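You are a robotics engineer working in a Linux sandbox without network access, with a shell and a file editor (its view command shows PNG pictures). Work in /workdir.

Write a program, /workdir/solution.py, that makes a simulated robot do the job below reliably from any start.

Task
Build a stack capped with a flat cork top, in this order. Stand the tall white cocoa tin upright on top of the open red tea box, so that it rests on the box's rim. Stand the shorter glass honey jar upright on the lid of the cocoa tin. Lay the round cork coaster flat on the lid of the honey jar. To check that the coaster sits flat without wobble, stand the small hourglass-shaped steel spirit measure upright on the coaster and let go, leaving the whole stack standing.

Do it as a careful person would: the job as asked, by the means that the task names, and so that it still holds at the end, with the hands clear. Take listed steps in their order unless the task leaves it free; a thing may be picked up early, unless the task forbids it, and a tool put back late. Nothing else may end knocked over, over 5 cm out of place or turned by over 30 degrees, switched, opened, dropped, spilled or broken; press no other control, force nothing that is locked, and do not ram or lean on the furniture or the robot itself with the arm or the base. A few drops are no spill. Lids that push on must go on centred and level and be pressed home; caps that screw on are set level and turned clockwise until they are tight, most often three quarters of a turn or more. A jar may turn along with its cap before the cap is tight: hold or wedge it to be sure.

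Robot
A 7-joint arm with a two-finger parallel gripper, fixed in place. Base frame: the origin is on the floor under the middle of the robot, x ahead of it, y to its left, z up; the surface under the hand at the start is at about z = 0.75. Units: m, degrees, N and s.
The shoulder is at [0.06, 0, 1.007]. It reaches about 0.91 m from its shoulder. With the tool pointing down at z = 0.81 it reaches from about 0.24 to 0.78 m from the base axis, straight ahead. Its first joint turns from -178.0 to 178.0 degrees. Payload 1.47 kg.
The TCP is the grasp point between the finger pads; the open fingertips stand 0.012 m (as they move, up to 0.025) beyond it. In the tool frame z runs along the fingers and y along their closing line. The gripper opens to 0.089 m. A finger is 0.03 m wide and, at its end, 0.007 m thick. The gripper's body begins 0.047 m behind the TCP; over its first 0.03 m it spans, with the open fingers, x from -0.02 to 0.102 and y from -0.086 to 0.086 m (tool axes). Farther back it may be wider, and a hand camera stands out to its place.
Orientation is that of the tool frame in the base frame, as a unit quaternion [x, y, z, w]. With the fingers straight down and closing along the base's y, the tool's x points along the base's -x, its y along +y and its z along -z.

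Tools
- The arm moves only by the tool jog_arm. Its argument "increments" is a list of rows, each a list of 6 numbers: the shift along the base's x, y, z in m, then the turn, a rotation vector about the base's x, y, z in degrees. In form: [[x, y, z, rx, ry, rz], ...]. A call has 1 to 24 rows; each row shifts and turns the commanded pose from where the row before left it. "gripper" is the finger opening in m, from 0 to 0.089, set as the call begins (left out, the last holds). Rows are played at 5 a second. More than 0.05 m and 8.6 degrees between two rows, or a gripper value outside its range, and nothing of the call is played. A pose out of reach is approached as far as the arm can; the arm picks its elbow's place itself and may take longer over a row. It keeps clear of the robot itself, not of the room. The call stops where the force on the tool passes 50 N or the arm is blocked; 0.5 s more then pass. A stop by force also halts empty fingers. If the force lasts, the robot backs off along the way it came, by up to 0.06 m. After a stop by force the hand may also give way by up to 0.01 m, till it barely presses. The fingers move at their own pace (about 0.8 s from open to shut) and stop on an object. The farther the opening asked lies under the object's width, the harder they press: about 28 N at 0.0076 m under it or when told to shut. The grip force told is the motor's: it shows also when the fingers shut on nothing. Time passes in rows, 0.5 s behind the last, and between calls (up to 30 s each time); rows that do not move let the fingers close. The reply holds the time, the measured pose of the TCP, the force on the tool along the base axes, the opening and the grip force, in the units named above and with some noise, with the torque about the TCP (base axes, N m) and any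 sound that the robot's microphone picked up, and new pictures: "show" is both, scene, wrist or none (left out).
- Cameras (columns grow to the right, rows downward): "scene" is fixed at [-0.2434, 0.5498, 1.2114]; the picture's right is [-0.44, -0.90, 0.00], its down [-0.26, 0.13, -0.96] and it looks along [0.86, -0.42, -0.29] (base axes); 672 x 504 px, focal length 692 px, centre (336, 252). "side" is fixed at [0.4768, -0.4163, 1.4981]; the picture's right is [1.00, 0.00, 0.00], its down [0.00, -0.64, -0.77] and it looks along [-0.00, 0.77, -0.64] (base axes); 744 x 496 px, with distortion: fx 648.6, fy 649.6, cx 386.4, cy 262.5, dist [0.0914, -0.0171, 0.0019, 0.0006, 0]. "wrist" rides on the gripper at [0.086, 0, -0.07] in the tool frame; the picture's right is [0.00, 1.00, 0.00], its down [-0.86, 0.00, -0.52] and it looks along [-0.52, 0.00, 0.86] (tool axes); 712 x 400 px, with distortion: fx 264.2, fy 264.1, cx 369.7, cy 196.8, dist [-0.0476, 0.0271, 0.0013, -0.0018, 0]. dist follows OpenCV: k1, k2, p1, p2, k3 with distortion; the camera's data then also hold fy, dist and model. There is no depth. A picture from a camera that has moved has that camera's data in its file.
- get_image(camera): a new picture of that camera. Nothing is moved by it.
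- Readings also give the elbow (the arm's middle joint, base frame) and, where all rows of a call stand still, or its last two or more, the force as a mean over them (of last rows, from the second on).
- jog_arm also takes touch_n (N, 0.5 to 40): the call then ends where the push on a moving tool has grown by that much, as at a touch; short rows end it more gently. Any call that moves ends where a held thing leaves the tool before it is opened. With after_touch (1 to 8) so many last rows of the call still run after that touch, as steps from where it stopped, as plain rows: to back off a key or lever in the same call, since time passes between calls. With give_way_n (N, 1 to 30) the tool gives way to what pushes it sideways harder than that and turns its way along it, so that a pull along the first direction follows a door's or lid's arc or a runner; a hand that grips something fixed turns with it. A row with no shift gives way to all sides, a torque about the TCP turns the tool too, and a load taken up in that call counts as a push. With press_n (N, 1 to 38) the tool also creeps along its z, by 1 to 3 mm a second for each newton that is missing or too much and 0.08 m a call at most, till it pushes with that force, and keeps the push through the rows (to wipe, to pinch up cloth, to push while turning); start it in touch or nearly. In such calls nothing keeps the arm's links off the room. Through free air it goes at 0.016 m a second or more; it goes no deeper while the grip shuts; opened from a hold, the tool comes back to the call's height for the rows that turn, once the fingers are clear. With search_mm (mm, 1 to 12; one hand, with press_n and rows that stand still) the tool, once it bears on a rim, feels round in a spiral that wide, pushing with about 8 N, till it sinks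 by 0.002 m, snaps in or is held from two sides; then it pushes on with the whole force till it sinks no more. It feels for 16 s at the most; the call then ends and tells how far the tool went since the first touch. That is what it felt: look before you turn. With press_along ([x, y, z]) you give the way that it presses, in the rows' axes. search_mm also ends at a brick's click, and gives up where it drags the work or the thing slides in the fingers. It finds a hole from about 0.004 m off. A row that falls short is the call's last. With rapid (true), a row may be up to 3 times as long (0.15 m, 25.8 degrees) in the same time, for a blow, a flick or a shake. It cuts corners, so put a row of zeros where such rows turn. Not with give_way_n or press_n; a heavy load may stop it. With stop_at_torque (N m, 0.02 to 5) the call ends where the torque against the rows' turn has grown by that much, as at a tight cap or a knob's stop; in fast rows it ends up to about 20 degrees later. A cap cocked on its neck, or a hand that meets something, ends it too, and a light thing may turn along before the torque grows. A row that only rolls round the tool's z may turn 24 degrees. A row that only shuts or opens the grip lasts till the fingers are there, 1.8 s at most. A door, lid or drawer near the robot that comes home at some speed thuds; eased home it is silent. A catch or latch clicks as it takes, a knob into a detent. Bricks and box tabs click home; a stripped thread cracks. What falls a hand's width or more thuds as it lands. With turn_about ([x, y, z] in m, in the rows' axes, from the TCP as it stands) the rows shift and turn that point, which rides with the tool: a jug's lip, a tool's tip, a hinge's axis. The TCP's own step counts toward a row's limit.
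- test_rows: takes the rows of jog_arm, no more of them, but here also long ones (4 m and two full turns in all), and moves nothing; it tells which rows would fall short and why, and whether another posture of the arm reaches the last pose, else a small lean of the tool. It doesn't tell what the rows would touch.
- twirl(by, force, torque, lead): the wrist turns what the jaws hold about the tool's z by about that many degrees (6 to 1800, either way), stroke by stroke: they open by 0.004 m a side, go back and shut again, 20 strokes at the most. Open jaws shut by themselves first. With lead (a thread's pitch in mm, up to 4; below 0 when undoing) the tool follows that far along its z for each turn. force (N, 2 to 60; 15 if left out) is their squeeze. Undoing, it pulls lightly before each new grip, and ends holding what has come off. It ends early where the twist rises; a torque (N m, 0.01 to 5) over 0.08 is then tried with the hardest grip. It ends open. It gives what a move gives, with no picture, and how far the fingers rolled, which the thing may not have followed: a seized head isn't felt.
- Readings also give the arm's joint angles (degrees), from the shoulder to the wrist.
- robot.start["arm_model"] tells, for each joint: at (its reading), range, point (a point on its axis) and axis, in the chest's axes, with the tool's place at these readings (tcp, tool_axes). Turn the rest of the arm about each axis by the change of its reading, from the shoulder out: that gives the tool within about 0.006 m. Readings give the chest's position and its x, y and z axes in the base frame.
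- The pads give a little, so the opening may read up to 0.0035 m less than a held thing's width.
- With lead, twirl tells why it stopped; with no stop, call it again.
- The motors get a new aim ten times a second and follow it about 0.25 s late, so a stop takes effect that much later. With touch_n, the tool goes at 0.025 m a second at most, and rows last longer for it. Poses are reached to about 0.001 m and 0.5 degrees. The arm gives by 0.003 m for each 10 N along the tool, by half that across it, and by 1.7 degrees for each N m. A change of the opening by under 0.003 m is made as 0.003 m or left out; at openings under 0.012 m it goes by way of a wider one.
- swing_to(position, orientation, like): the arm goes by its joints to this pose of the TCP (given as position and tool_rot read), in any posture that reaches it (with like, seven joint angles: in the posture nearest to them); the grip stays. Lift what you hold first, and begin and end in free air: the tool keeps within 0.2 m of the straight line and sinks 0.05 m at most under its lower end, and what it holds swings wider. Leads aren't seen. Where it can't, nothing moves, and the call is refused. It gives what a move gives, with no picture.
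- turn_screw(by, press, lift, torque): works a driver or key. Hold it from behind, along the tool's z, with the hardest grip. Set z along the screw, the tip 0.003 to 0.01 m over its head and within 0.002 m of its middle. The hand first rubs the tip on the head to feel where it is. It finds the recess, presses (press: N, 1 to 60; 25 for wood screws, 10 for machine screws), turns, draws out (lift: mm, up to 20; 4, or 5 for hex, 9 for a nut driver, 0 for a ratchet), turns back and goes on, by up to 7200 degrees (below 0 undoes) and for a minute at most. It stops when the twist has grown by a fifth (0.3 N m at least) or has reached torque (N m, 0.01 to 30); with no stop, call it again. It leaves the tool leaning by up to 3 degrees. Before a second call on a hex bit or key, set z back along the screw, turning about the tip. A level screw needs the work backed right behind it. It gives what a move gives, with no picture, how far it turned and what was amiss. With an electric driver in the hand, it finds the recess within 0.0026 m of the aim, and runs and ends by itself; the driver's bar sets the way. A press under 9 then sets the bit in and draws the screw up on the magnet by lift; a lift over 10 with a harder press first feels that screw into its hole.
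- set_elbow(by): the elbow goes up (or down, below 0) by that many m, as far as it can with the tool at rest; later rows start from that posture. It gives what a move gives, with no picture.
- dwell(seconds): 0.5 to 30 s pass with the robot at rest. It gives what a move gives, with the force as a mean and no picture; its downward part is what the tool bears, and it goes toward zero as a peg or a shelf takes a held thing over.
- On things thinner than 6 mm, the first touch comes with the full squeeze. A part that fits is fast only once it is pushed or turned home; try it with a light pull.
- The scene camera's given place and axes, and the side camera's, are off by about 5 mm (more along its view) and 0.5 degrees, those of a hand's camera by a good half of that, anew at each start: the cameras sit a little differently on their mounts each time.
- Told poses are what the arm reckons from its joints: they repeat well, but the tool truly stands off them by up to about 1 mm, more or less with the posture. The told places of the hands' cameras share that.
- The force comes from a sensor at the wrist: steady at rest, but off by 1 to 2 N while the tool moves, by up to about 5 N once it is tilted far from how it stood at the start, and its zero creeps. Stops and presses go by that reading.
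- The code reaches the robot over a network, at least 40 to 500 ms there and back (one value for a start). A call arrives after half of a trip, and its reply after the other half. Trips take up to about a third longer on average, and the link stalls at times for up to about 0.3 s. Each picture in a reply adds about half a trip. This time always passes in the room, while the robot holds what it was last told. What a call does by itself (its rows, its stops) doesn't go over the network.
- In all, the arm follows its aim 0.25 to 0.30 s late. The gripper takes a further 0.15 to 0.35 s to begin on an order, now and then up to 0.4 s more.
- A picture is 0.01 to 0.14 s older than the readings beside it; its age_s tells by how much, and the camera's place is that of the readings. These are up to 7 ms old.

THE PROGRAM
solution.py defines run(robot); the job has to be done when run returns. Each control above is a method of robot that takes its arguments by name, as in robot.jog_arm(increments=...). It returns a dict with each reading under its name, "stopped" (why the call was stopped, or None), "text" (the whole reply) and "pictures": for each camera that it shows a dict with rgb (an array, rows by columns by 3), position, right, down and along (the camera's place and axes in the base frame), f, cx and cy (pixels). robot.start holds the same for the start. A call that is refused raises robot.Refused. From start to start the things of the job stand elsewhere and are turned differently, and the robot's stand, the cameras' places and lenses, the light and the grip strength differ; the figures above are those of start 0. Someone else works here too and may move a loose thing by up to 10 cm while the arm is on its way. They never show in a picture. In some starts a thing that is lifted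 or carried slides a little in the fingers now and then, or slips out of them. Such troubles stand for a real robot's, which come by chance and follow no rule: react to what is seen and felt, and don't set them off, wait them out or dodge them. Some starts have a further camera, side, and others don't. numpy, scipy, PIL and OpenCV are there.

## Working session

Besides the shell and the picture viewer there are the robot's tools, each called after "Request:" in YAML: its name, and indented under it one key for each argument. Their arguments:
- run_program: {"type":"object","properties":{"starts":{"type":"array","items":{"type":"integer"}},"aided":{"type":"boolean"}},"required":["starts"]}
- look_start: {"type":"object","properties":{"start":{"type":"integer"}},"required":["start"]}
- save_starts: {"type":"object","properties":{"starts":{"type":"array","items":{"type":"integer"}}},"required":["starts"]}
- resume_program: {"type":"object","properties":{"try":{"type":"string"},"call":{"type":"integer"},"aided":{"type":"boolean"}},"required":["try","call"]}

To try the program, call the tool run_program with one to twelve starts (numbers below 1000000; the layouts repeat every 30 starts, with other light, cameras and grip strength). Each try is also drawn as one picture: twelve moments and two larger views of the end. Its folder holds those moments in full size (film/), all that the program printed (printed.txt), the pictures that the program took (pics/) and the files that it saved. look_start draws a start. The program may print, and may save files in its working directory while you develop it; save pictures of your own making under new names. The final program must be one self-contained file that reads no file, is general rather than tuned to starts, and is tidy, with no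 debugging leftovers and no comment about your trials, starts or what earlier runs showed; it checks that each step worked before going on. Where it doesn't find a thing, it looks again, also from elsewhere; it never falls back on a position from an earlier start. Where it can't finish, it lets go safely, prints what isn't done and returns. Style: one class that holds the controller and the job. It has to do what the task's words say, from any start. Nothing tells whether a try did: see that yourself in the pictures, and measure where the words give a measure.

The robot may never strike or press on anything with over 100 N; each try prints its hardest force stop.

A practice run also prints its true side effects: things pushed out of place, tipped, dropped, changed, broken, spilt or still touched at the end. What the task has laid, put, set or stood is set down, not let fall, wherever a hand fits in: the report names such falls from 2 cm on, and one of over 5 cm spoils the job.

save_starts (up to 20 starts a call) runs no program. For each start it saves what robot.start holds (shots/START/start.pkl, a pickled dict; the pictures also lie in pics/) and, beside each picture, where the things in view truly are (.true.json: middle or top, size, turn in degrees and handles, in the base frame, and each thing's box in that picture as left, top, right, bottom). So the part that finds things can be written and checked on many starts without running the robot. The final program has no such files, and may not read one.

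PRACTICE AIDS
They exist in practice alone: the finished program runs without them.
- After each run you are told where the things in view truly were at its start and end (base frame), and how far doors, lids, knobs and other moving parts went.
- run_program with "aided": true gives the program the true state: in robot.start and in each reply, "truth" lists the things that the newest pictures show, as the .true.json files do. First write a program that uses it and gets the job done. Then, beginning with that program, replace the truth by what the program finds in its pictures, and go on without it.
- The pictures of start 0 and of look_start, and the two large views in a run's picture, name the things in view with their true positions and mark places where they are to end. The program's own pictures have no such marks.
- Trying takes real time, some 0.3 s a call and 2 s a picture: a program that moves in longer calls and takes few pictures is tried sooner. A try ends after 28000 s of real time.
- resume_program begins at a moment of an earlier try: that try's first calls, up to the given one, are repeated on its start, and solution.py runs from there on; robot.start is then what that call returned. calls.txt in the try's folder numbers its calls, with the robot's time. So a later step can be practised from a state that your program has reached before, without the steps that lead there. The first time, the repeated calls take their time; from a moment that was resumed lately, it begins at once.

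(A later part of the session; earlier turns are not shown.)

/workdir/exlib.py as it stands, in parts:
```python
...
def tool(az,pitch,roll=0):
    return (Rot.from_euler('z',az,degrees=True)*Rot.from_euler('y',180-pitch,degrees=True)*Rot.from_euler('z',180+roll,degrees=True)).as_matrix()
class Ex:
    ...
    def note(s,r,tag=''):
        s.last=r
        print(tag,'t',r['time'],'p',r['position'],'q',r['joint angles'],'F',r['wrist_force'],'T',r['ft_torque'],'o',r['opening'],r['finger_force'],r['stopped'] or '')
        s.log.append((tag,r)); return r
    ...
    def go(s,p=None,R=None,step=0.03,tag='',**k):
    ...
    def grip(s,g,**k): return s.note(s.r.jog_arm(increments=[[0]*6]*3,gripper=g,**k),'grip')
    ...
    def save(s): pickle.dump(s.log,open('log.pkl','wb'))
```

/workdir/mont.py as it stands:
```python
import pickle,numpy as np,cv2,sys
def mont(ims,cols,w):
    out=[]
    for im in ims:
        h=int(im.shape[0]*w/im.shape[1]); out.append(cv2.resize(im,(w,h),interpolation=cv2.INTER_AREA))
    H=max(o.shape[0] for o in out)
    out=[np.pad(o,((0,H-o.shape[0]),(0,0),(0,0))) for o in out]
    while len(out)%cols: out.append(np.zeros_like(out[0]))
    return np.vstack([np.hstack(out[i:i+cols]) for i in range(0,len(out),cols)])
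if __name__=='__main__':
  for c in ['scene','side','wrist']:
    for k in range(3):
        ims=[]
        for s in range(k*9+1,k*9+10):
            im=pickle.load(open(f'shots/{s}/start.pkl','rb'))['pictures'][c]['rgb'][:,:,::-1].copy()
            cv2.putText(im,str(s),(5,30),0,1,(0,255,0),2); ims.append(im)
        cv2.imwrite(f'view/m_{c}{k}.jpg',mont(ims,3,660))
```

View /workdir/runs/003_start0/film.png

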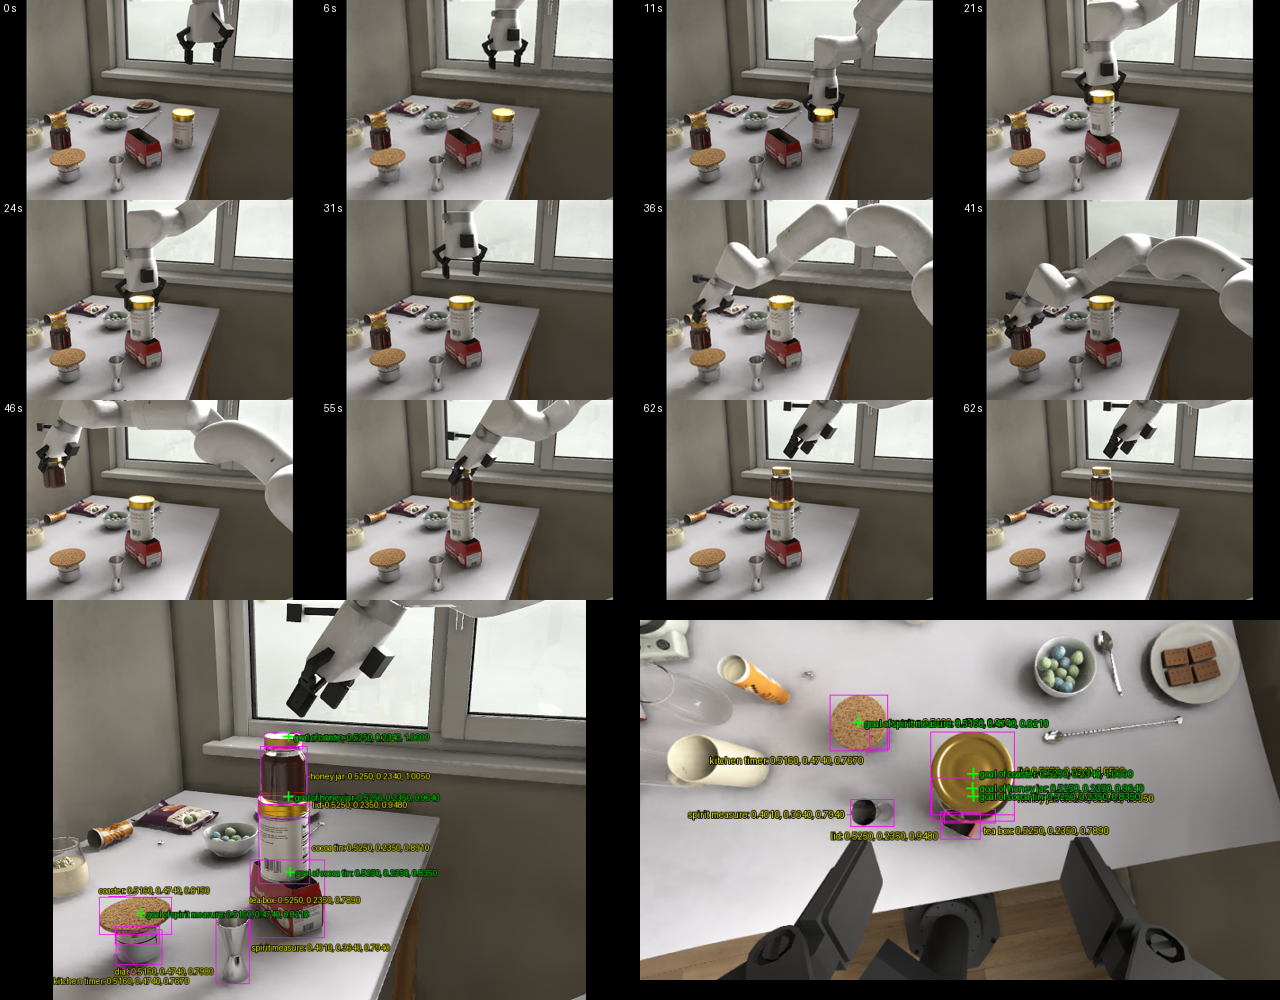

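```bash
cd /workdir; cat > mm.py <<'E'
import sys,cv2
from mont import mont
out,cols,w=sys.argv[1],int(sys.argv[2]),int(sys.argv[3])
ims=[]
for f in sys.argv[4:]:
    im=cv2.imread(f); cv2.putText(im,'/'.join(f.split('/')[-3::2])[-26:-4],(5,18),0,.55,(0,200,0),2); ims.append(im)
cv2.imwrite(out,mont(ims,cols,w))
E
cd runs/003_start0/pics; PYTHONPATH=/workdir python3 /workdir/mm.py /workdir/view/a.jpg 2 712 003_wrist.png 005_wrist.png 007_wrist.png 010_wrist.png 015_wrist.png 016_wrist.png 019_wrist.png 022_wrist.png
```

```text
Traceback (most recent call last):
  File "/workdir/mm.py", line 1, in <module>
    import sys,cv2
ModuleNotFoundError: No module named 'cv2'
```

View /workdir/view/a.jpg

```text
The path /workdir/view/a.jpg does not exist. Please provide a valid path.
```

```bash
cd /workdir; p=runs/003_start0/pics; python3 mm.py view/a.jpg 2 712 $p/{003,005,007,010,015,016,019,022}_wrist.png
```

```text
(no output)
```

View /workdir/view/a.jpg

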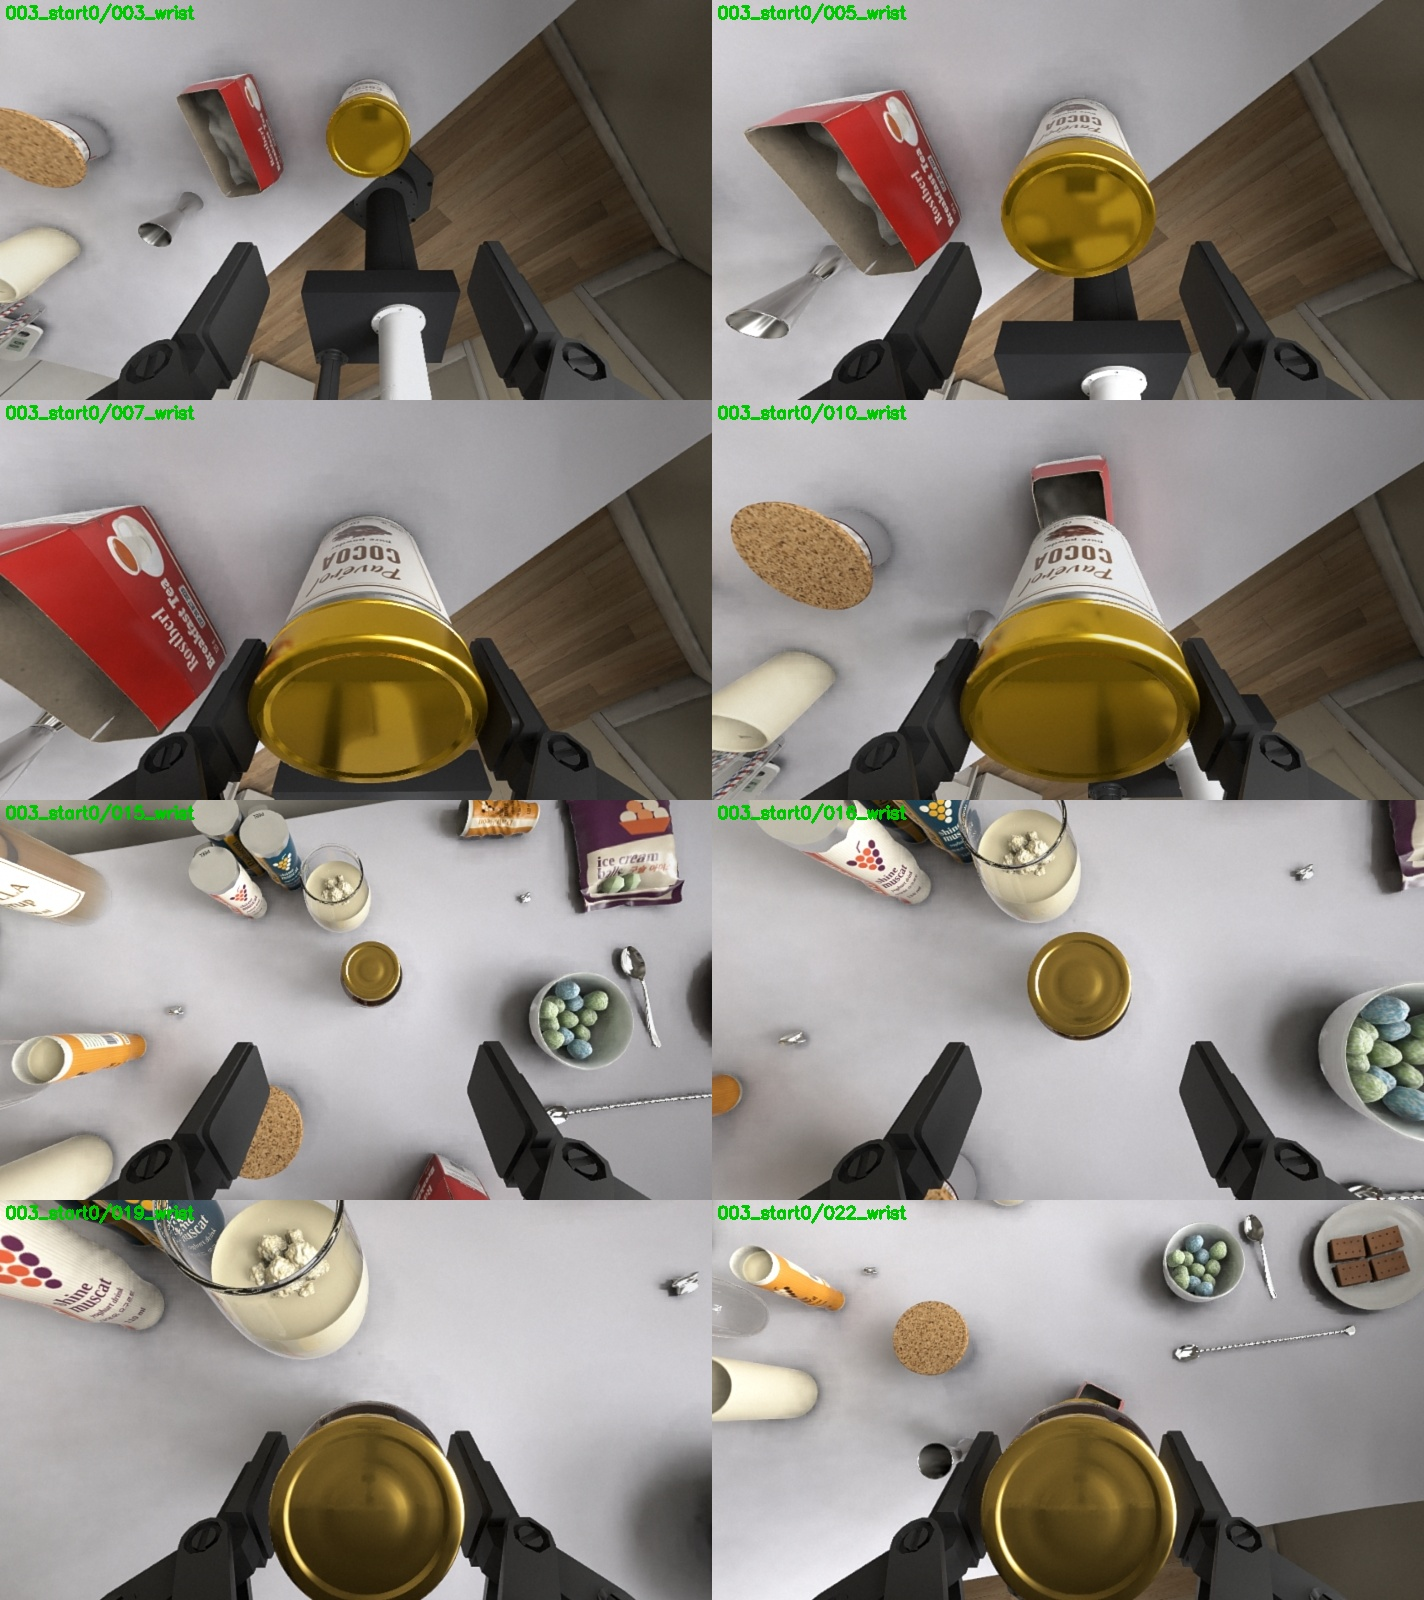

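```bash
cd /workdir; cat > solution.py <<'E'
import sys,os
sys.path.insert(0,'/workdir')
from exlib import *
def run(robot):
    e=Ex(robot)
    co=np.array([0.516,0.474,0.815])
    e.go(e.p+[0,0,0.03]); 
    e.go([0.40,0.44,1.1],tool(0,0),show='both')
    g=co+[-0.041,0,0]
    e.go(g+[0,0,0.04],show='both')
    e.go(g,touch_n=2,show='both')
    e.grip(0.083,show='both')
    e.go(g+[0,0,0.01],show='both')
    e.note(robot.dwell(seconds=10))
    e.go(g+[0,0,0.01],show='both')
    e.grip(0.075,show='both')
    e.note(robot.dwell(seconds=10))
    e.go(g+[0,0,0.01],show='both')
    e.go(g,step=0.002)
    e.grip(0.089,show='both')
    e.go(g+[0,0,0.1],show='both')
    for tag,r in e.log:
        for t in r.get('truth',[]):
            if t['name']=='coaster': print(r['time'],t['centre'],t['tilt'])
    e.save()
E
```

```text
(no output)
```

Request:
resume_program:
  try: "003_start0"
  call: 24
  aided: true

```text
start 0: the program ran to its end; ended at 111 s after 14 calls; force stops 0; side effects: none; picture: runs/004_start0/film.png
truly, at the start (base frame, m): cocoa tin middle [0.549, 0.065, 0.813], turned 96.0 degrees; tea box middle [0.525, 0.235, 0.789], turned 8.0 degrees; honey jar middle [0.725, 0.469, 0.798], turned 70.0 degrees; lid middle [0.549, 0.065, 0.87], turned 96.0 degrees; coaster middle [0.516, 0.474, 0.815], turned -45.0 degrees; lid middle [0.725, 0.469, 0.842], turned 70.0 degrees; spirit measure middle [0.401, 0.364, 0.794], turned -80.0 degrees
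truly, at the end (base frame, m): cocoa tin middle [0.525, 0.235, 0.891], turned 96.0 degrees; tea box middle [0.525, 0.235, 0.789], turned 8.0 degrees; honey jar middle [0.525, 0.234, 1.005], turned 72.0 degrees; lid middle [0.525, 0.235, 0.948], turned 96.0 degrees; coaster middle [0.522, 0.474, 0.815], turned -45.0 degrees; lid middle [0.525, 0.234, 1.05], turned 72.0 degrees; spirit measure middle [0.401, 0.364, 0.794], turned -80.0 degrees; dial middle [0.516, 0.474, 0.798], turned to 0.0 degrees (shut 0.0, open 355.0); kitchen timer middle [0.516, 0.474, 0.767], turned -45.0 degrees; opened yoghurt bottle middle [0.47, 0.683, 0.799], turned 125.0 degrees; crumpled foil lid middle [0.543, 0.66, 0.753], turned 7.0 degrees; mug middle [0.3, 0.647, 0.797], turned 155.0 degrees; foil lid of the white yoghurt bottle middle [0.72, 0.664, 0.846]; white yoghurt bottle middle [0.719, 0.661, 0.799], turned 155.0 degrees; round glass middle [0.374, 0.771, 0.796], turned -45.0 degrees; round glass middle [0.785, 0.561, 0.796], turned -45.0 degrees
truly, parts that move: dial turns from 0 (shut) to 355 (open) degrees: 0 at the start, 0 to 0 on the way, 0 at the end
 t 63.6 p [0.4779, 0.2007, 1.1429] q [18.9, -27.5, 3.3, 128.0, 12.7, 45.9, -18.8] F [-0.2, 0.1, -1.2] T [0.04, -0.1, -0.01] o 0.0888 0.1 
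 t 66.4 p [0.3991, 0.4398, 1.1004] q [27.3, 19.8, 33.2, 72.7, -10.6, 90.7, 58.7] F [-0.6, -0.4, 0.4] T [0.06, -0.09, 0.0] o 0.0888 0.0 
 t 69.7 p [0.4738, 0.4745, 0.854] q [29.9, 40.4, 26.0, 82.3, -18.6, 61.9, 59.2] F [-0.2, -0.5, 0.1] T [0.08, -0.03, 0.01] o 0.0888 0.0 
 t 72.7 p [0.4744, 0.4744, 0.8148] q [30.5, 43.3, 24.7, 84.1, -19.8, 57.1, 59.8] F [-0.8, -0.6, 0.3] T [0.09, -0.12, 0.01] o 0.0888 0.0 
grip t 75.1 p [0.474, 0.4745, 0.815] q [30.5, 43.3, 24.7, 84.2, -19.8, 57.1, 59.9] F [-0.8, -0.6, 0.2] T [0.09, -0.11, 0.0] o 0.0828 0.0 
 t 76.7 p [0.4739, 0.4739, 0.825] q [30.3, 42.3, 25.0, 84.0, -19.4, 58.1, 59.6] F [-0.5, -0.3, 0.1] T [0.06, -0.07, 0.0] o 0.0828 0.1 
 t 88.1 p [0.4739, 0.4741, 0.8247] q [30.3, 42.4, 24.9, 84.0, -19.4, 58.1, 59.6] F [-0.4, -0.4, 0.1] T [0.06, -0.06, 0.0] o 0.0828 0.1 
 t 89.2 p [0.4739, 0.4741, 0.8247] q [30.3, 42.4, 24.9, 84.0, -19.4, 58.1, 59.6] F [-0.3, -0.4, 0.1] T [0.06, -0.04, 0.0] o 0.0828 0.1 
grip t 91.6 p [0.4739, 0.4741, 0.8247] q [30.3, 42.4, 24.9, 84.0, -19.4, 58.1, 59.6] F [-0.5, -0.4, 0.0] T [0.07, -0.08, 0.0] o 0.0747 0.0 
 t 102.9 p [0.4739, 0.4741, 0.8247] q [30.3, 42.4, 24.9, 84.0, -19.4, 58.1, 59.6] F [-0.4, -0.4, 0.0] T [0.07, -0.06, 0.0] o 0.0747 0.1 
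 t 104.1 p [0.4739, 0.4741, 0.8247] q [30.3, 42.4, 24.9, 84.0, -19.4, 58.1, 59.6] F [-0.4, -0.3, 0.0] T [0.05, -0.05, 0.0] o 0.0747 0.1 
 t 106.6 p [0.4745, 0.4738, 0.8148] q [30.5, 43.2, 24.6, 84.3, -19.7, 57.1, 59.8] F [-0.3, -0.5, 0.1] T [0.09, -0.04, 0.0] o 0.0747 0.0 
grip t 108.8 p [0.4743, 0.474, 0.8149] q [30.5, 43.2, 24.6, 84.3, -19.7, 57.1, 59.8] F [-0.2, -0.5, 0.1] T [0.09, -0.02, 0.0] o 0.0888 0.0 
 t 110.9 p [0.474, 0.4742, 0.9146] q [29.4, 37.1, 27.8, 77.7, -17.3, 69.6, 58.2] F [-0.4, -0.6, -0.4] T [0.09, -0.06, -0.01] o 0.0888 0.0 
63.6 [0.516, 0.474, 0.815] 0
66.4 [0.516, 0.474, 0.815] 0
69.7 [0.516, 0.474, 0.815] 0
72.7 [0.516, 0.474, 0.815] 0
75.1 [0.516, 0.474, 0.815] 0
76.7 [0.517, 0.474, 0.815] 0
88.1 [0.517, 0.474, 0.815] 0
89.2 [0.517, 0.474, 0.815] 0
91.6 [0.522, 0.474, 0.815] 0
102.9 [0.522, 0.474, 0.815] 0
104.1 [0.522, 0.474, 0.815] 0
106.6 [0.522, 0.474, 0.815] 0
108.8 [0.522, 0.474, 0.815] 0
110.9 [0.522, 0.474, 0.815] 0
```

```bash
cd /workdir; cat > kin.py <<'E'
import numpy as np
from scipy.spatial.transform import Rotation as Rot
class Arm:
    def __init__(s,start):
        m=start['arm_model']; A=np.array(start['chest axes']).T; o=np.array(start['chest position'])
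        s.q0=np.radians(m['at']); s.lim=np.radians(m['range'])
        s.pt=np.array(m['point'])@A.T+o; s.ax=np.array(m['axis'])@A.T; s.ax/=np.linalg.norm(s.ax,axis=1)[:,None]
        s.p0=A@np.array(m['tcp'])+o; s.R0=Rot.from_matrix(A@np.array(m['tool_axes']).T).as_matrix()
    def links(s,q):
        q=np.atleast_2d(q); n=len(q); R=np.tile(np.eye(3),(n,1,1)); t=np.zeros((n,3)); Rs=[];ts=[]
        for i in range(7):
            Q=Rot.from_rotvec((q[:,i]-s.q0[i])[:,None]*s.ax[i]).as_matrix()
            t=t+np.einsum('nij,nj->ni',R,s.pt[i]-Q@s.pt[i]); R=R@Q; Rs.append(R); ts.append(t)
        return np.stack(Rs,1),np.stack(ts,1)
    def fk(s,q):
        R,t=s.links(q); p=R[:,6]@s.p0+t[:,6]
        ax=np.einsum('nkij,kj->nki',R,s.ax); pt=np.einsum('nkij,kj->nki',R,s.pt)+t
        J=np.concatenate([np.cross(ax,p[:,None]-pt),ax],2).transpose(0,2,1)
        return p,R[:,6]@s.R0,J
    def ik(s,q,p,R,it=40,W=None):
        q=np.atleast_2d(q).copy()
        for _ in range(it):
            pp,RR,J=s.fk(q)
            e=np.c_[p-pp,Rot.from_matrix(R@RR.transpose(0,2,1)).as_rotvec()]
            Jt=J.transpose(0,2,1) if W is None else J.transpose(0,2,1)*W[:,None]
            d=(Jt@np.linalg.solve(J@Jt+1e-4*np.eye(6),e[...,None]))[...,0]
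            d/=np.maximum(1,np.abs(d).max(1,keepdims=True)/.4)
            q=np.clip(q+d,s.lim[:,0],s.lim[:,1])
        return q,np.linalg.norm(e,axis=1)
E
cat > t1.py <<'E'
from kin import *; import pickle
np.set_printoptions(precision=4,suppress=True,linewidth=150)
st=pickle.load(open('shots/0/start.pkl','rb')); a=Arm(st)
R,t=a.links(np.zeros(7)); print(np.einsum('kij,kj->ki',R[0],a.pt)+t[0]); print(np.einsum('kij,kj->ki',R[0],a.ax)); print(a.fk(np.zeros(7))[:2])
log=pickle.load(open('runs/003_start0/log.pkl','rb'))+pickle.load(open('runs/004_start0/log.pkl','rb'))
for (_,r0),(_,r1) in zip(log,log[1:]):
    q=np.radians(r0['joint angles']); p0,R0,_=a.fk(q); p1,R1,_=a.fk(np.radians(r1['joint angles']))
    if np.linalg.norm(p1-p0)<.05: continue
    w=Rot.from_matrix(R1[0]@R0[0].T).as_rotvec()
    for u in np.linspace(0,1,30): q,e=a.ik(q,p0+(p1-p0)*u,Rot.from_rotvec(w*u).as_matrix()@R0,3)
    print(np.round(1000*(p1[0]-r1['position']),1),r1['joint angles'],np.round(np.degrees(q[0])-r1['joint angles'],1))
E
python3 t1.py
```

```text
[[ 0.0599  0.      1.0071]
 [ 0.0599  0.      1.0071]
 [ 0.0599  0.0001  1.3001]
 [ 0.1124  0.      1.3001]
 [ 0.035   0.0001  1.6426]
 [ 0.035   0.0001  1.6426]
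 [-0.041   0.      1.7396]]
[[ 0.      0.      1.    ]
 [-0.0004  1.     -0.    ]
 [ 0.      0.      1.    ]
 [-0.0003  1.     -0.0001]
 [ 0.0001  0.0001  1.    ]
 [-0.0004  1.     -0.    ]
 [ 0.0001 -0.      1.    ]]
(array([[-0.0409, -0.    ,  1.8894]]), array([[[-1.    ,  0.0003,  0.0001],
        [-0.0003, -1.    , -0.    ],
        [ 0.0001, -0.    ,  1.    ]]]))
[-0.6  0.1 -0.4] [21.3, 7.3, -14.2, 116.5, 1.9, 56.5, 5.8] [ 0.6  0.  -0.7 -0.   0.1  0.  -0.1]
[-0.6  0.7 -0. ] [20.7, 12.2, -13.5, 120.5, 3.5, 47.7, 4.6] [ 0.3  0.  -0.3 -0.   0.1  0.  -0.1]
[-0.5 -0.4  0.4] [20.7, 4.8, -13.5, 112.5, 1.0, 62.8, 6.4] [ 0.4  0.  -0.5 -0.   0.   0.  -0. ]
[-0.2  0.4  0.1] [30.8, 10.0, -4.1, 105.8, 0.5, 64.2, 26.1] [ 0.7  0.  -0.8 -0.   0.2  0.  -0.1]
[-0.  -0.4  0.1] [30.1, 8.1, -3.6, 95.0, 0.3, 76.9, 26.2] [ 0.4  0.  -0.4 -0.   0.1  0.  -0. ]
[0.  0.2 0.9] [31.6, 30.8, 4.6, 84.0, -3.8, 30.4, 2.5] [ 0.5 -0.  -0.6  0.   0.6 -0.  -0.3]
[ 0.2 -0.3  0.6] [32.2, 43.7, 3.6, 81.9, -4.9, 19.6, 3.2] [ 0.1 -0.  -0.1  0.   0.2 -0.  -0.1]
[-0.1  0.1 -0.2] [33.0, 60.9, 3.3, 62.4, -4.9, 22.0, 2.8] [ 0. -0. -0.  0.  0. -0. -0.]
[-0.6  0.6  0.6] [33.3, 52.8, 4.7, 38.9, -4.0, 53.7, 1.3] [ 0.  -0.  -0.1  0.   0.1 -0.  -0. ]
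[-0.7  0.4 -0.3] [20.6, -13.9, 4.8, 132.0, 14.8, 28.2, -20.3] [ 0.5  0.  -0.5  0.  -0.3 -0.   0.2]
[-0.4  0.5  0. ] [19.4, -27.5, 3.3, 132.9, 13.6, 41.0, -19.8] [ 0.  0. -0.  0. -0. -0.  0.]
[ 0.2 -0.1 -0.3] [27.3, 19.8, 33.2, 72.7, -10.6, 90.7, 58.7] [ 0.2 -0.  -0.3  0.   0.1 -0.  -0.1]
[-0.2 -0.1  0.2] [29.9, 40.4, 26.0, 82.3, -18.6, 61.9, 59.2] [-0.9  0.3  1.3 -0.1 -1.   0.2  0.5]
[-0.5  0.2 -0.1] [29.4, 37.1, 27.8, 77.7, -17.3, 69.6, 58.2] [ 0.7 -0.2 -1.   0.   0.7 -0.1 -0.4]
```

```bash
cd /workdir; cat > solution.py <<'E'
import sys,os
sys.path.insert(0,'/workdir')
from exlib import *
from kin import *
def run(robot):
    e=Ex(robot); a=Arm(robot.start); rng=np.random.default_rng(1)
    q=np.radians(robot.start['joint angles'])
    def low(qs):
        R,t=a.links(qs); pt=np.einsum('nkij,kj->nki',R,a.pt)+t; p,RR,_=a.fk(qs)
        pts=np.concatenate([pt[:,3:],p[:,None],(p+RR@[.09,0,-.07])[:,None]],1)
        return pts[...,2].min(), pts[...,1].max()
    n=0
    while n<26:
        az=rng.uniform(-90,120); R=tool(az,rng.uniform(50,100),rng.uniform(-180,180))
        p=np.array([rng.uniform(.4,.65),rng.uniform(0,.35),rng.uniform(1.0,1.08)])
        seed=np.radians([rng.uniform(-20,70),20,rng.uniform(-70,70),90,rng.uniform(-170,170),rng.uniform(-60,100),rng.uniform(-150,150)])
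        qq,err=a.ik(seed,p,R,60)
        if err[0]>1e-4 or (np.abs(qq[0]-a.lim.T)<.1).any(): continue
        lo,ym=low(np.linspace(q,qq[0],40))
        if lo<.99 or ym>.47 or np.abs(qq[0]-q).max()>2.5: continue
        try: r=robot.swing_to(position=p.tolist(),orientation=Rot.from_matrix(R).as_quat().tolist(),like=np.degrees(qq[0]).tolist())
        except robot.Refused as x: print('refused',np.degrees(qq[0]).round(),x); continue
        print('dq',np.degrees(np.abs(qq[0]-q).max()).round(),'t',round(r['time']-e.last['time'],1),'err',(np.degrees(qq[0])-r['joint angles']).round(1),r['stopped'])
        e.last=r; q=np.radians(r['joint angles'])
        r=robot.jog_arm(increments=[[0]*6],gripper=0.025 if n>5 else 0.089,show='scene')
        r['pictures']['side']=robot.get_image(camera='side')['pictures']['side']
        e.last=r; e.log.append(('',r)); n+=1
    e.save()
E
```

```text
(no output)
```

Request:
run_program:
  starts: [4]
  aided: true

```text
start 4: the program ran to its end; ended at 104 s after 78 calls; force stops 0; side effects: none; picture: runs/005_start4/film.png
truly, at the start (base frame, m): cocoa tin middle [0.583, -0.105, 0.813], turned -29.0 degrees; tea box middle [0.399, 0.231, 0.789], turned -110.0 degrees; honey jar middle [0.574, 0.193, 0.798], turned 150.0 degrees; lid middle [0.583, -0.105, 0.87], turned -29.0 degrees; coaster middle [0.481, 0.439, 0.815], turned -45.0 degrees; lid middle [0.574, 0.193, 0.842], turned 150.0 degrees; spirit measure middle [0.131, 0.508, 0.794], turned -134.0 degrees; mug middle [0.265, 0.612, 0.797], turned 155.0 degrees; tall glass middle [0.205, 0.7, 0.825], turned -45.0 degrees; paper straw middle [0.135, 0.745, 0.858], turned -39.0 degrees; dial middle [0.481, 0.439, 0.798], turned to 0.0 degrees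 (shut 0.0, open 355.0); paper straw middle [0.141, 0.756, 0.858], turned -5.0 degrees; paper straw middle [0.142, 0.766, 0.858], turned 8.0 degrees; paper straw middle [0.14, 0.775, 0.858], turned 19.0 degrees; paper straw middle [0.081, 0.76, 0.858], turned -170.0 degrees; kitchen timer middle [0.481, 0.439, 0.767], turned -45.0 degrees
truly, at the end (base frame, m): cocoa tin middle [0.583, -0.105, 0.813], turned -29.0 degrees; tea box middle [0.399, 0.231, 0.789], turned -110.0 degrees; honey jar middle [0.574, 0.193, 0.798], turned 150.0 degrees; lid middle [0.583, -0.105, 0.87], turned -29.0 degrees; coaster middle [0.481, 0.439, 0.815], turned -45.0 degrees; lid middle [0.574, 0.193, 0.842], turned 150.0 degrees; spirit measure middle [0.131, 0.508, 0.794], turned -134.0 degrees; green ice cream ball middle [0.756, 0.207, 0.779], turned -5.0 degrees; blue ice cream ball middle [0.766, 0.172, 0.779], turned 35.0 degrees; green ice cream ball middle [0.782, 0.234, 0.779], turned -45.0 degrees; blue ice cream ball middle [0.769, 0.192, 0.767], turned 155.0 degrees; green ice cream ball middle [0.774, 0.216, 0.767], turned 115.0 degrees; small bowl middle [0.792, 0.198, 0.773], turned -45.0 degrees; green ice cream ball middle [0.786, 0.174, 0.767], turned -165.0 degrees; green ice cream ball middle [0.792, 0.198, 0.767], turned -45.0 degrees; green ice cream ball middle [0.798, 0.222, 0.767], turned 75.0 degrees
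truly, parts that move: dial turns from 0 (shut) to 355 (open) degrees: 0 at the start, 0 to 0 on the way, 0 at the end
dq 106.0 t 3.2 err [-7.  -0.2  7.3  0.2  0.  -0.7 -0.5] None
dq 55.0 t 2.4 err [-0.7  0.5  0.5 -0.1  0.4  0.5 -0.5] None
dq 74.0 t 2.6 err [-9.1  0.7  9.4 -0.  -0.7 -0.4  0.2] None
dq 102.0 t 3.2 err [-9.2 -0.3  9.   0.1  0.4  0.2 -0.3] None
dq 86.0 t 2.8 err [-0.4  0.   0.2 -0.1 -0.3  0.3  0.3] None
dq 83.0 t 2.8 err [ 1.6 -0.6 -1.4  0.  -0.5 -0.6  0.4] None
dq 123.0 t 3.5 err [-0.5 -0.5  0.8 -0.2  3.7  0.1 -3.1] None
dq 114.0 t 3.4 err [-0.1 -0.1  0.   0.1 -0.3 -0.1  0.3] None
dq 65.0 t 2.5 err [ 0.3  0.2  0.4 -0.7 -2.7 -0.   3.1] None
dq 55.0 t 2.1 err [ 1.5 -0.2 -1.4 -0.1  0.1  0.9 -0.5] None
dq 132.0 t 3.8 err [ 1.9 -1.3 -2.8  0.4  1.6 -1.8 -0.4] None
dq 120.0 t 3.6 err [-7.  -0.2  6.8  0.2  0.6 -0.3 -0.5] None
dq 43.0 t 2.0 err [ 1.2  0.  -1.2 -0.3 -1.1  0.1  0.9] None
dq 114.0 t 3.4 err [-0.3 -0.2  1.1  0.3  3.4  0.4 -2.7] None
dq 137.0 t 3.9 err [-1.4 -0.1  1.5 -0.4  1.1 -0.  -1.3] None
dq 73.0 t 2.8 err [ 0.1  0.1 -0.1 -0.  -1.1 -0.1  1. ] None
dq 89.0 t 3.1 err [-3.8  0.1  3.7  0.1  0.1 -0.1 -0.1] None
dq 139.0 t 3.8 err [ 2.7  0.  -2.5 -0.  -0.3  0.2  0.1] None
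dq 111.0 t 3.3 err [-0.4 -0.1  0.4  0.1 -0.1  0.   0. ] None
dq 142.0 t 3.9 err [-0.6  0.1  0.7  0.  -0.2  0.1  0.4] None
dq 65.0 t 3.2 err [ 0.8  0.8 -1.5 -0.2  1.1 -0.6 -0.8] None
dq 103.0 t 3.2 err [ 0.1  0.1 -0.  -0.1 -0.2  0.   0.1] None
dq 112.0 t 3.2 err [-3.1 -0.4  2.7 -0.1  0.4  0.9 -0.1] None
dq 109.0 t 3.2 err [ 0.6 -0.1 -0.5  0.1  0.2 -0.5 -0.1] None
dq 58.0 t 2.5 err [-0.5 -0.   0.5  0.1 -0.3 -0.   0.2] None
dq 77.0 t 2.8 err [-1.7 -0.1  1.7  0.1 -0.2  0.1  0.2] None
```

```bash
cd /workdir; cat > t2.py <<'E'
from kin import *; import pickle,cv2
from mont import mont
st=pickle.load(open('shots/4/start.pkl','rb')); a=Arm(st)
log=[r for _,r in pickle.load(open('runs/005_start4/log.pkl','rb'))]
def proj(c,P):
    X=(P-c['position'])@np.array([c['right'],c['down'],c['along']]).T
    x=X[...,:2]/np.maximum(X[...,2:],1e-3); d=c.get('dist',np.zeros(5)); r2=(x**2).sum(-1,keepdims=True)
    x=x*(1+d[0]*r2+d[1]*r2**2)
    return x*[c['f'],c.get('fy',c['f'])]+[c['cx'],c['cy']],X[...,2]
# capsules in zero configuration relative to shoulder: link, a, b, r
S=np.array([.06,0,1.007])
exec(open('caps.py').read())
R0,t0=a.links(np.zeros(7))
ims=[]
import sys
for k in map(int,sys.argv[2:]):
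    r=log[k]; c=r['pictures'][sys.argv[1]]; im=c['rgb'][:,:,::-1].copy()
    R,t=a.links(np.radians(r['joint angles']))
    for l,A,B,rad in CAPS:
        m=np.zeros(im.shape[:2],np.uint8)
        for u in np.linspace(0,1,20):
            P=S+np.array(A)*(1-u)+np.array(B)*u
            P=R[0,l]@(R0[0,l].T@(P-t0[0,l]))+t[0,l]
            uv,z=proj(c,P); cv2.circle(m,(int(uv[0]),int(uv[1])),int(round(rad*c['f']/z)),255,-1)
        cv2.drawContours(im,cv2.findContours(m,0,1)[0],-1,[(0,0,255),(0,160,0),(255,0,0)][l%3],1)
    ims.append(im[:380])
cv2.imwrite('view/a.jpg',mont(ims,3,660))
E
cat > caps.py <<'E'
T=0.8825
CAPS=[(1,(0,0,0),(0,0,.2),.06),(2,(0,0,.2),(.0525,0,.293),.06),(3,(.0525,0,.293),(-.025,0,.38),.06),(4,(-.025,0,.38),(-.025,0,.6355),.05),
(5,(-.025,0,.6355),(-.101,0,.6355),.05),(5,(-.101,0,.6355),(-.101,0,.73),.045),(6,(-.101,0,.73),(-.101,0,T-.07),.04),(6,(-.187,0,T-.07),(-.187,0,T-.07),.022)]
E
python3 t2.py scene 6 8 9 11 13 15 17 20 23
```

```text
(no output)
```

View /workdir/view/a.jpg

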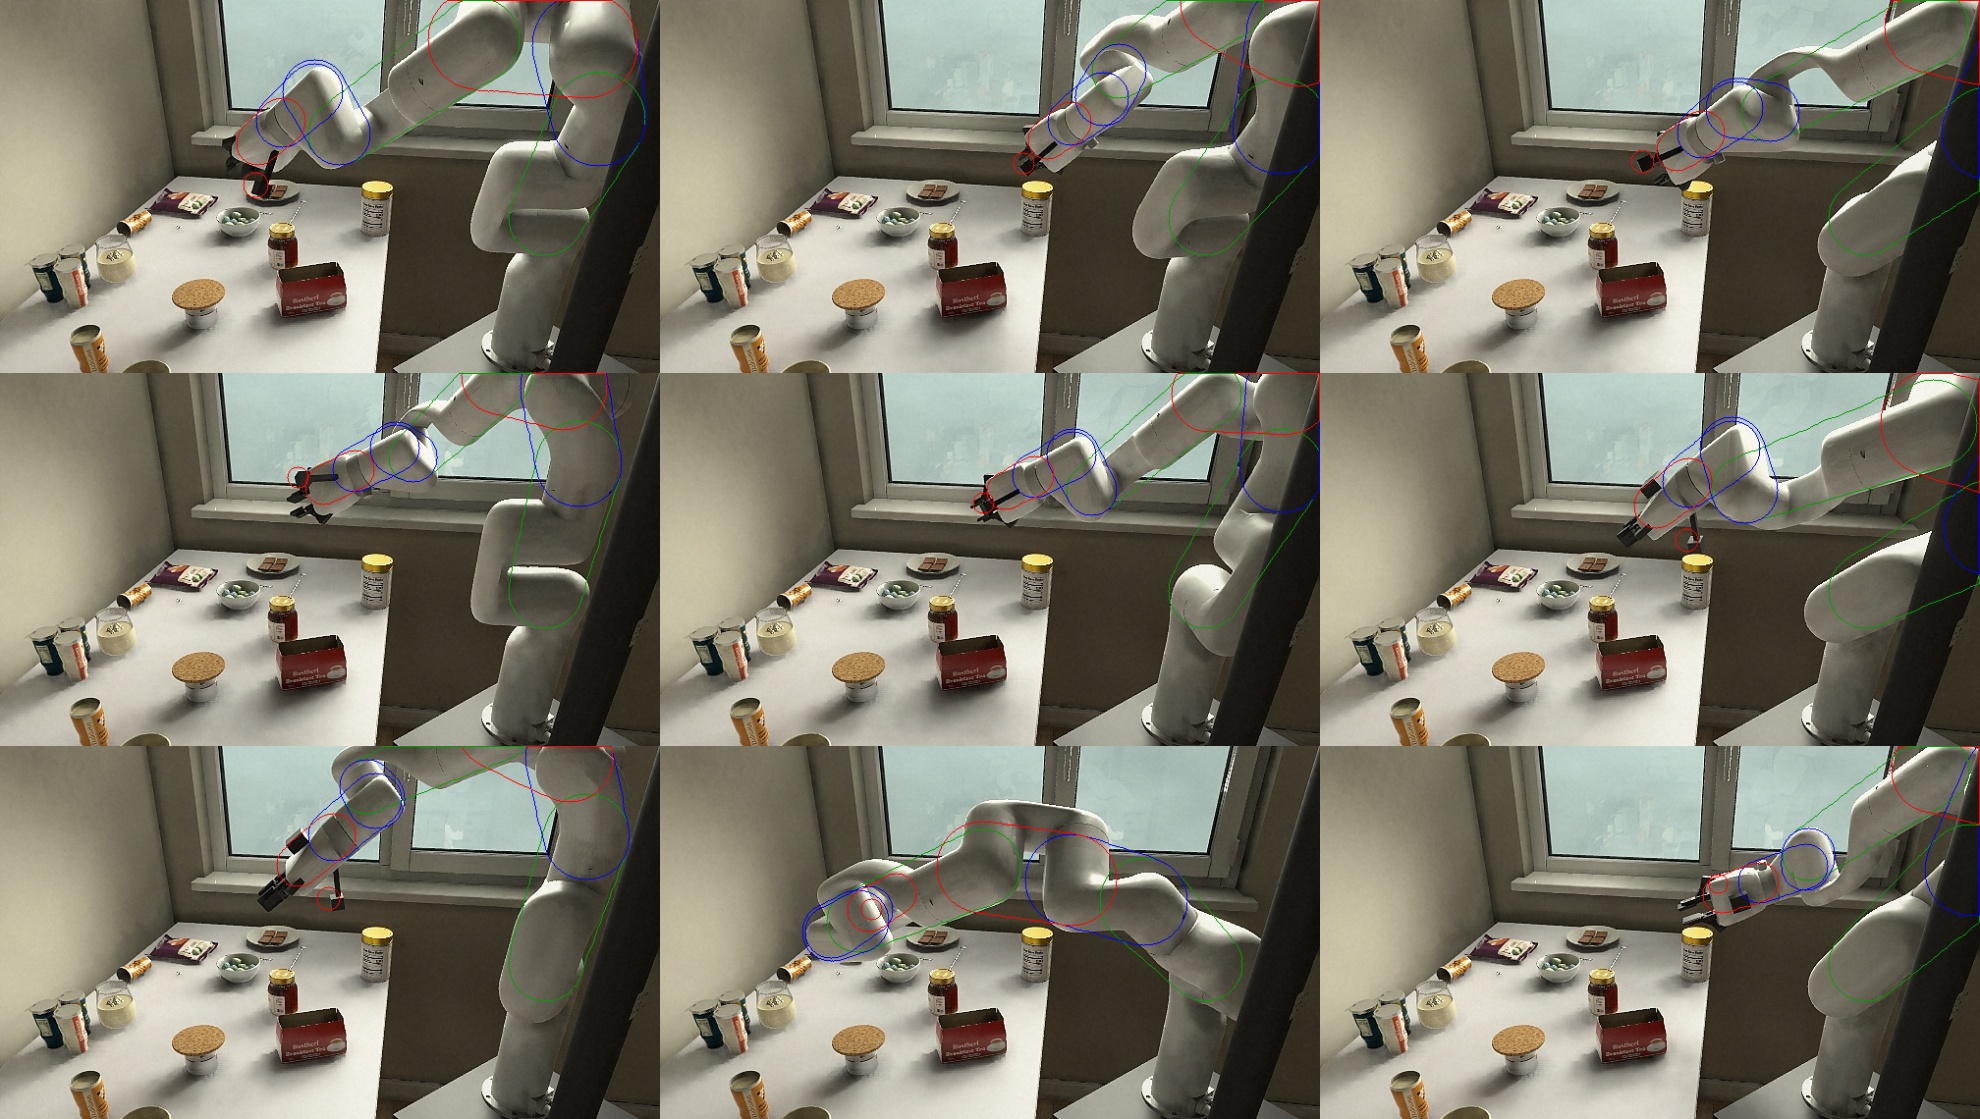

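```bash
cd /workdir; cat > t3.py <<'E'
from kin import *; import pickle,cv2,sys
from mont import mont
st=pickle.load(open('shots/4/start.pkl','rb')); a=Arm(st)
log=[r for _,r in pickle.load(open('runs/005_start4/log.pkl','rb'))]
def proj(c,P):
    X=(P-c['position'])@np.array([c['right'],c['down'],c['along']]).T
    x=X[...,:2]/np.maximum(X[...,2:],1e-3); d=c.get('dist',np.zeros(5)); r2=(x**2).sum(-1,keepdims=True)
    x=x*(1+d[0]*r2+d[1]*r2**2)
    return x*[c['f'],c.get('fy',c['f'])]+[c['cx'],c['cy']],X[...,2]
S=np.array([.06,0,1.007]); R0,t0=a.links(np.zeros(7))
exec(open('caps.py').read())
masks={}
for cam in ['scene','side']:
    I=np.array([cv2.GaussianBlur(r['pictures'][cam]['rgb'],(3,3),0) for r in log]).astype(np.float32)
    bg=np.median(I,0)
    for k in range(len(I)):
        g=np.median((bg+5)/(I[k]+5)); d=np.abs(I[k]*g-bg).max(2)>12
        masks[cam,k]=cv2.morphologyEx(d.astype(np.uint8),cv2.MORPH_CLOSE,np.ones((5,5)))
out=[]
for l,zc in [(3,.33),(4,.55),(5,.66),(6,.8)]:
    g=np.arange(-.14,.14,.004); xc={3:0,4:-.025,5:-.06,6:-.101}[l]
    G=np.stack(np.meshgrid(g+xc,g,g+zc,indexing='ij'),-1).reshape(-1,3)
    hit=np.zeros(len(G)); tot=np.zeros(len(G))
    for (cam,k),m in masks.items():
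        if l==6 and k<6: continue
        r=log[k]; R,t=a.links(np.radians(r['joint angles']))
        P=((G+S-t0[0,l])@R0[0,l])@R[0,l].T+t[0,l]
        uv,z=proj(r['pictures'][cam],P); u,v=np.round(uv).astype(int).T
        ok=(u>=0)&(v>=0)&(u<m.shape[1])&(v<m.shape[0]); tot+=ok; hit[ok]+=m[v[ok],u[ok]]
    V=(hit/np.maximum(tot,1)).reshape(70,70,70)
    for ax in (1,0):
        im=np.clip((V.max(ax)-.6)/.35,0,1).T[::-1]; im=cv2.resize((im*255).astype(np.uint8),(420,420),interpolation=0); im=cv2.cvtColor(im,8)
        for i in range(0,421,30): im[min(i,419),::3]=(0,140,0); im[::3,min(i,419)]=(0,140,0)
        for ll,A,B,rad in CAPS:
            if ll!=l: continue
            m=np.zeros((420,420),np.uint8)
            for u in np.linspace(0,1,20):
                P=np.array(A)*(1-u)+np.array(B)*u-[xc,0,zc]
                cv2.circle(m,(int(213+1500*P[1-ax]),int(207-1500*P[2])),int(rad*1500),255,-1)
            cv2.drawContours(im,cv2.findContours(m,0,1)[0],-1,(0,0,255),1)
        cv2.putText(im,f'l{l} {"xz" if ax==1 else "yz"} c={xc},{zc}',(5,15),0,.5,(0,255,255)); out.append(im)
cv2.imwrite('view/a.png',mont(out,4,420))
E
python3 t3.py
```

```text
(no output)
```

View /workdir/view/a.png

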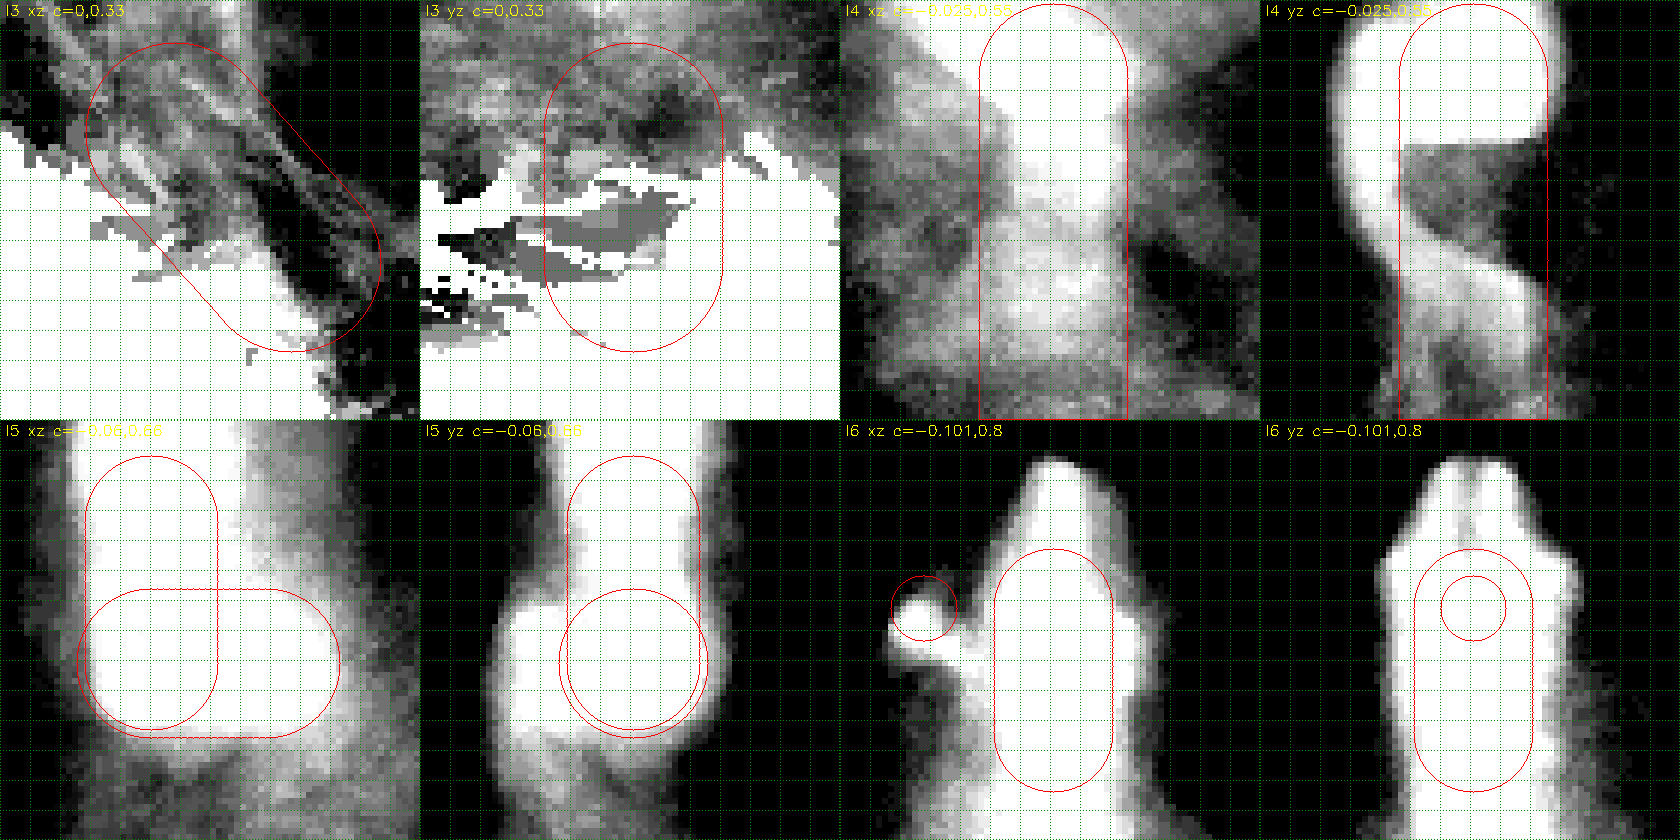

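```bash
cd /workdir; cat > t4.py <<'E'
from kin import *; import pickle,cv2,sys
from mont import mont
def proj(c,P):
    X=(P-c['position'])@np.array([c['right'],c['down'],c['along']]).T
    return cv2.projectPoints(X.reshape(-1,3),np.zeros(3),np.zeros(3),np.array([[c['f'],0,c['cx']],[0,c.get('fy',c['f']),c['cy']],[0,0,1]]),np.array(c.get('dist',np.zeros(5)),float))[0][:,0]
ims=[]
for s in range(8):
    st=pickle.load(open(f'shots/{s}/start.pkl','rb')); c=st['pictures']['wrist']
    R=Rot.from_quat(st['tool_rot']).as_matrix(); p=np.array(st['position'])
    print(s,np.round(R.T@(c['position']-p),4),np.round(R.T@c['along'],3),c['f'],c['cx'],c['cy'],c['dist'])
    im=cv2.resize(c['rgb'][:,:,::-1],None,fx=3,fy=3,interpolation=cv2.INTER_CUBIC); im=(255*(im/255.)**.6).astype(np.uint8)
    for sg in(-1,1):
        L=np.array([[.015,sg*.0444,-.03],[.015,sg*.0444,.012],[-.015,sg*.0444,.012],[-.015,sg*.0444,-.03]])
        uv=(proj(c,L@R.T+p)+.5)*3-.5
        cv2.polylines(im,[np.round(uv).astype(int)],False,(0,255,0),1)
    ims.append(np.hstack([im[630:1100,560:900],im[630:1100,1300:1640]]))
cv2.imwrite('view/a.jpg',mont(ims[:6],3,660))
def ray(c,u,v): return np.array([c['right'],c['down'],c['along']]).T@[(u-c['cx'])/c['f'],(v-c['cy'])/c['f'],1]
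for s,pts in [(2,[(273,262)]),(8,[(66,285)]),(4,[(553,465)])]:
    c=pickle.load(open(f'shots/{s}/start.pkl','rb'))['pictures']['scene']
    for u,v in pts:
        d=ray(c,u,v); print(s,c['position']+d*(0.745-c['position'][2])/d[2])
E
python3 t4.py
```

```text
0 [ 0.0871  0.0013 -0.0693] [-0.517 -0.001  0.856] 264.2 369.7 196.8 [-0.0476  0.0271  0.0013 -0.0018  0.    ]
1 [ 0.0867  0.0009 -0.0694] [-0.517 -0.     0.856] 264.2 369.7 196.8 [-0.0476  0.0271  0.0013 -0.0018  0.    ]
2 [ 0.0869 -0.0011 -0.0693] [-0.517  0.002  0.856] 264.2 369.7 196.8 [-0.0476  0.0271  0.0013 -0.0018  0.    ]
3 [ 0.0864 -0.0006 -0.0695] [-0.518  0.     0.855] 264.2 369.7 196.8 [-0.0476  0.0271  0.0013 -0.0018  0.    ]
4 [ 0.0873  0.0003 -0.0694] [-0.517 -0.001  0.856] 264.2 369.7 196.8 [-0.0476  0.0271  0.0013 -0.0018  0.    ]
5 [ 0.0878 -0.     -0.069 ] [-0.516 -0.     0.857] 264.2 369.7 196.8 [-0.0476  0.0271  0.0013 -0.0018  0.    ]
6 [ 0.0855 -0.0008 -0.0694] [-0.516 -0.002  0.857] 264.2 369.7 196.8 [-0.0476  0.0271  0.0013 -0.0018  0.    ]
7 [ 0.0857 -0.0008 -0.0695] [-0.518  0.     0.856] 264.2 369.7 196.8 [-0.0476  0.0271  0.0013 -0.0018  0.    ]
2 [-0.12272609  0.16825029  0.745     ]
8 [-0.11494235  0.18251432  0.745     ]
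4 [-0.1108124  0.1753222  0.745    ]
```

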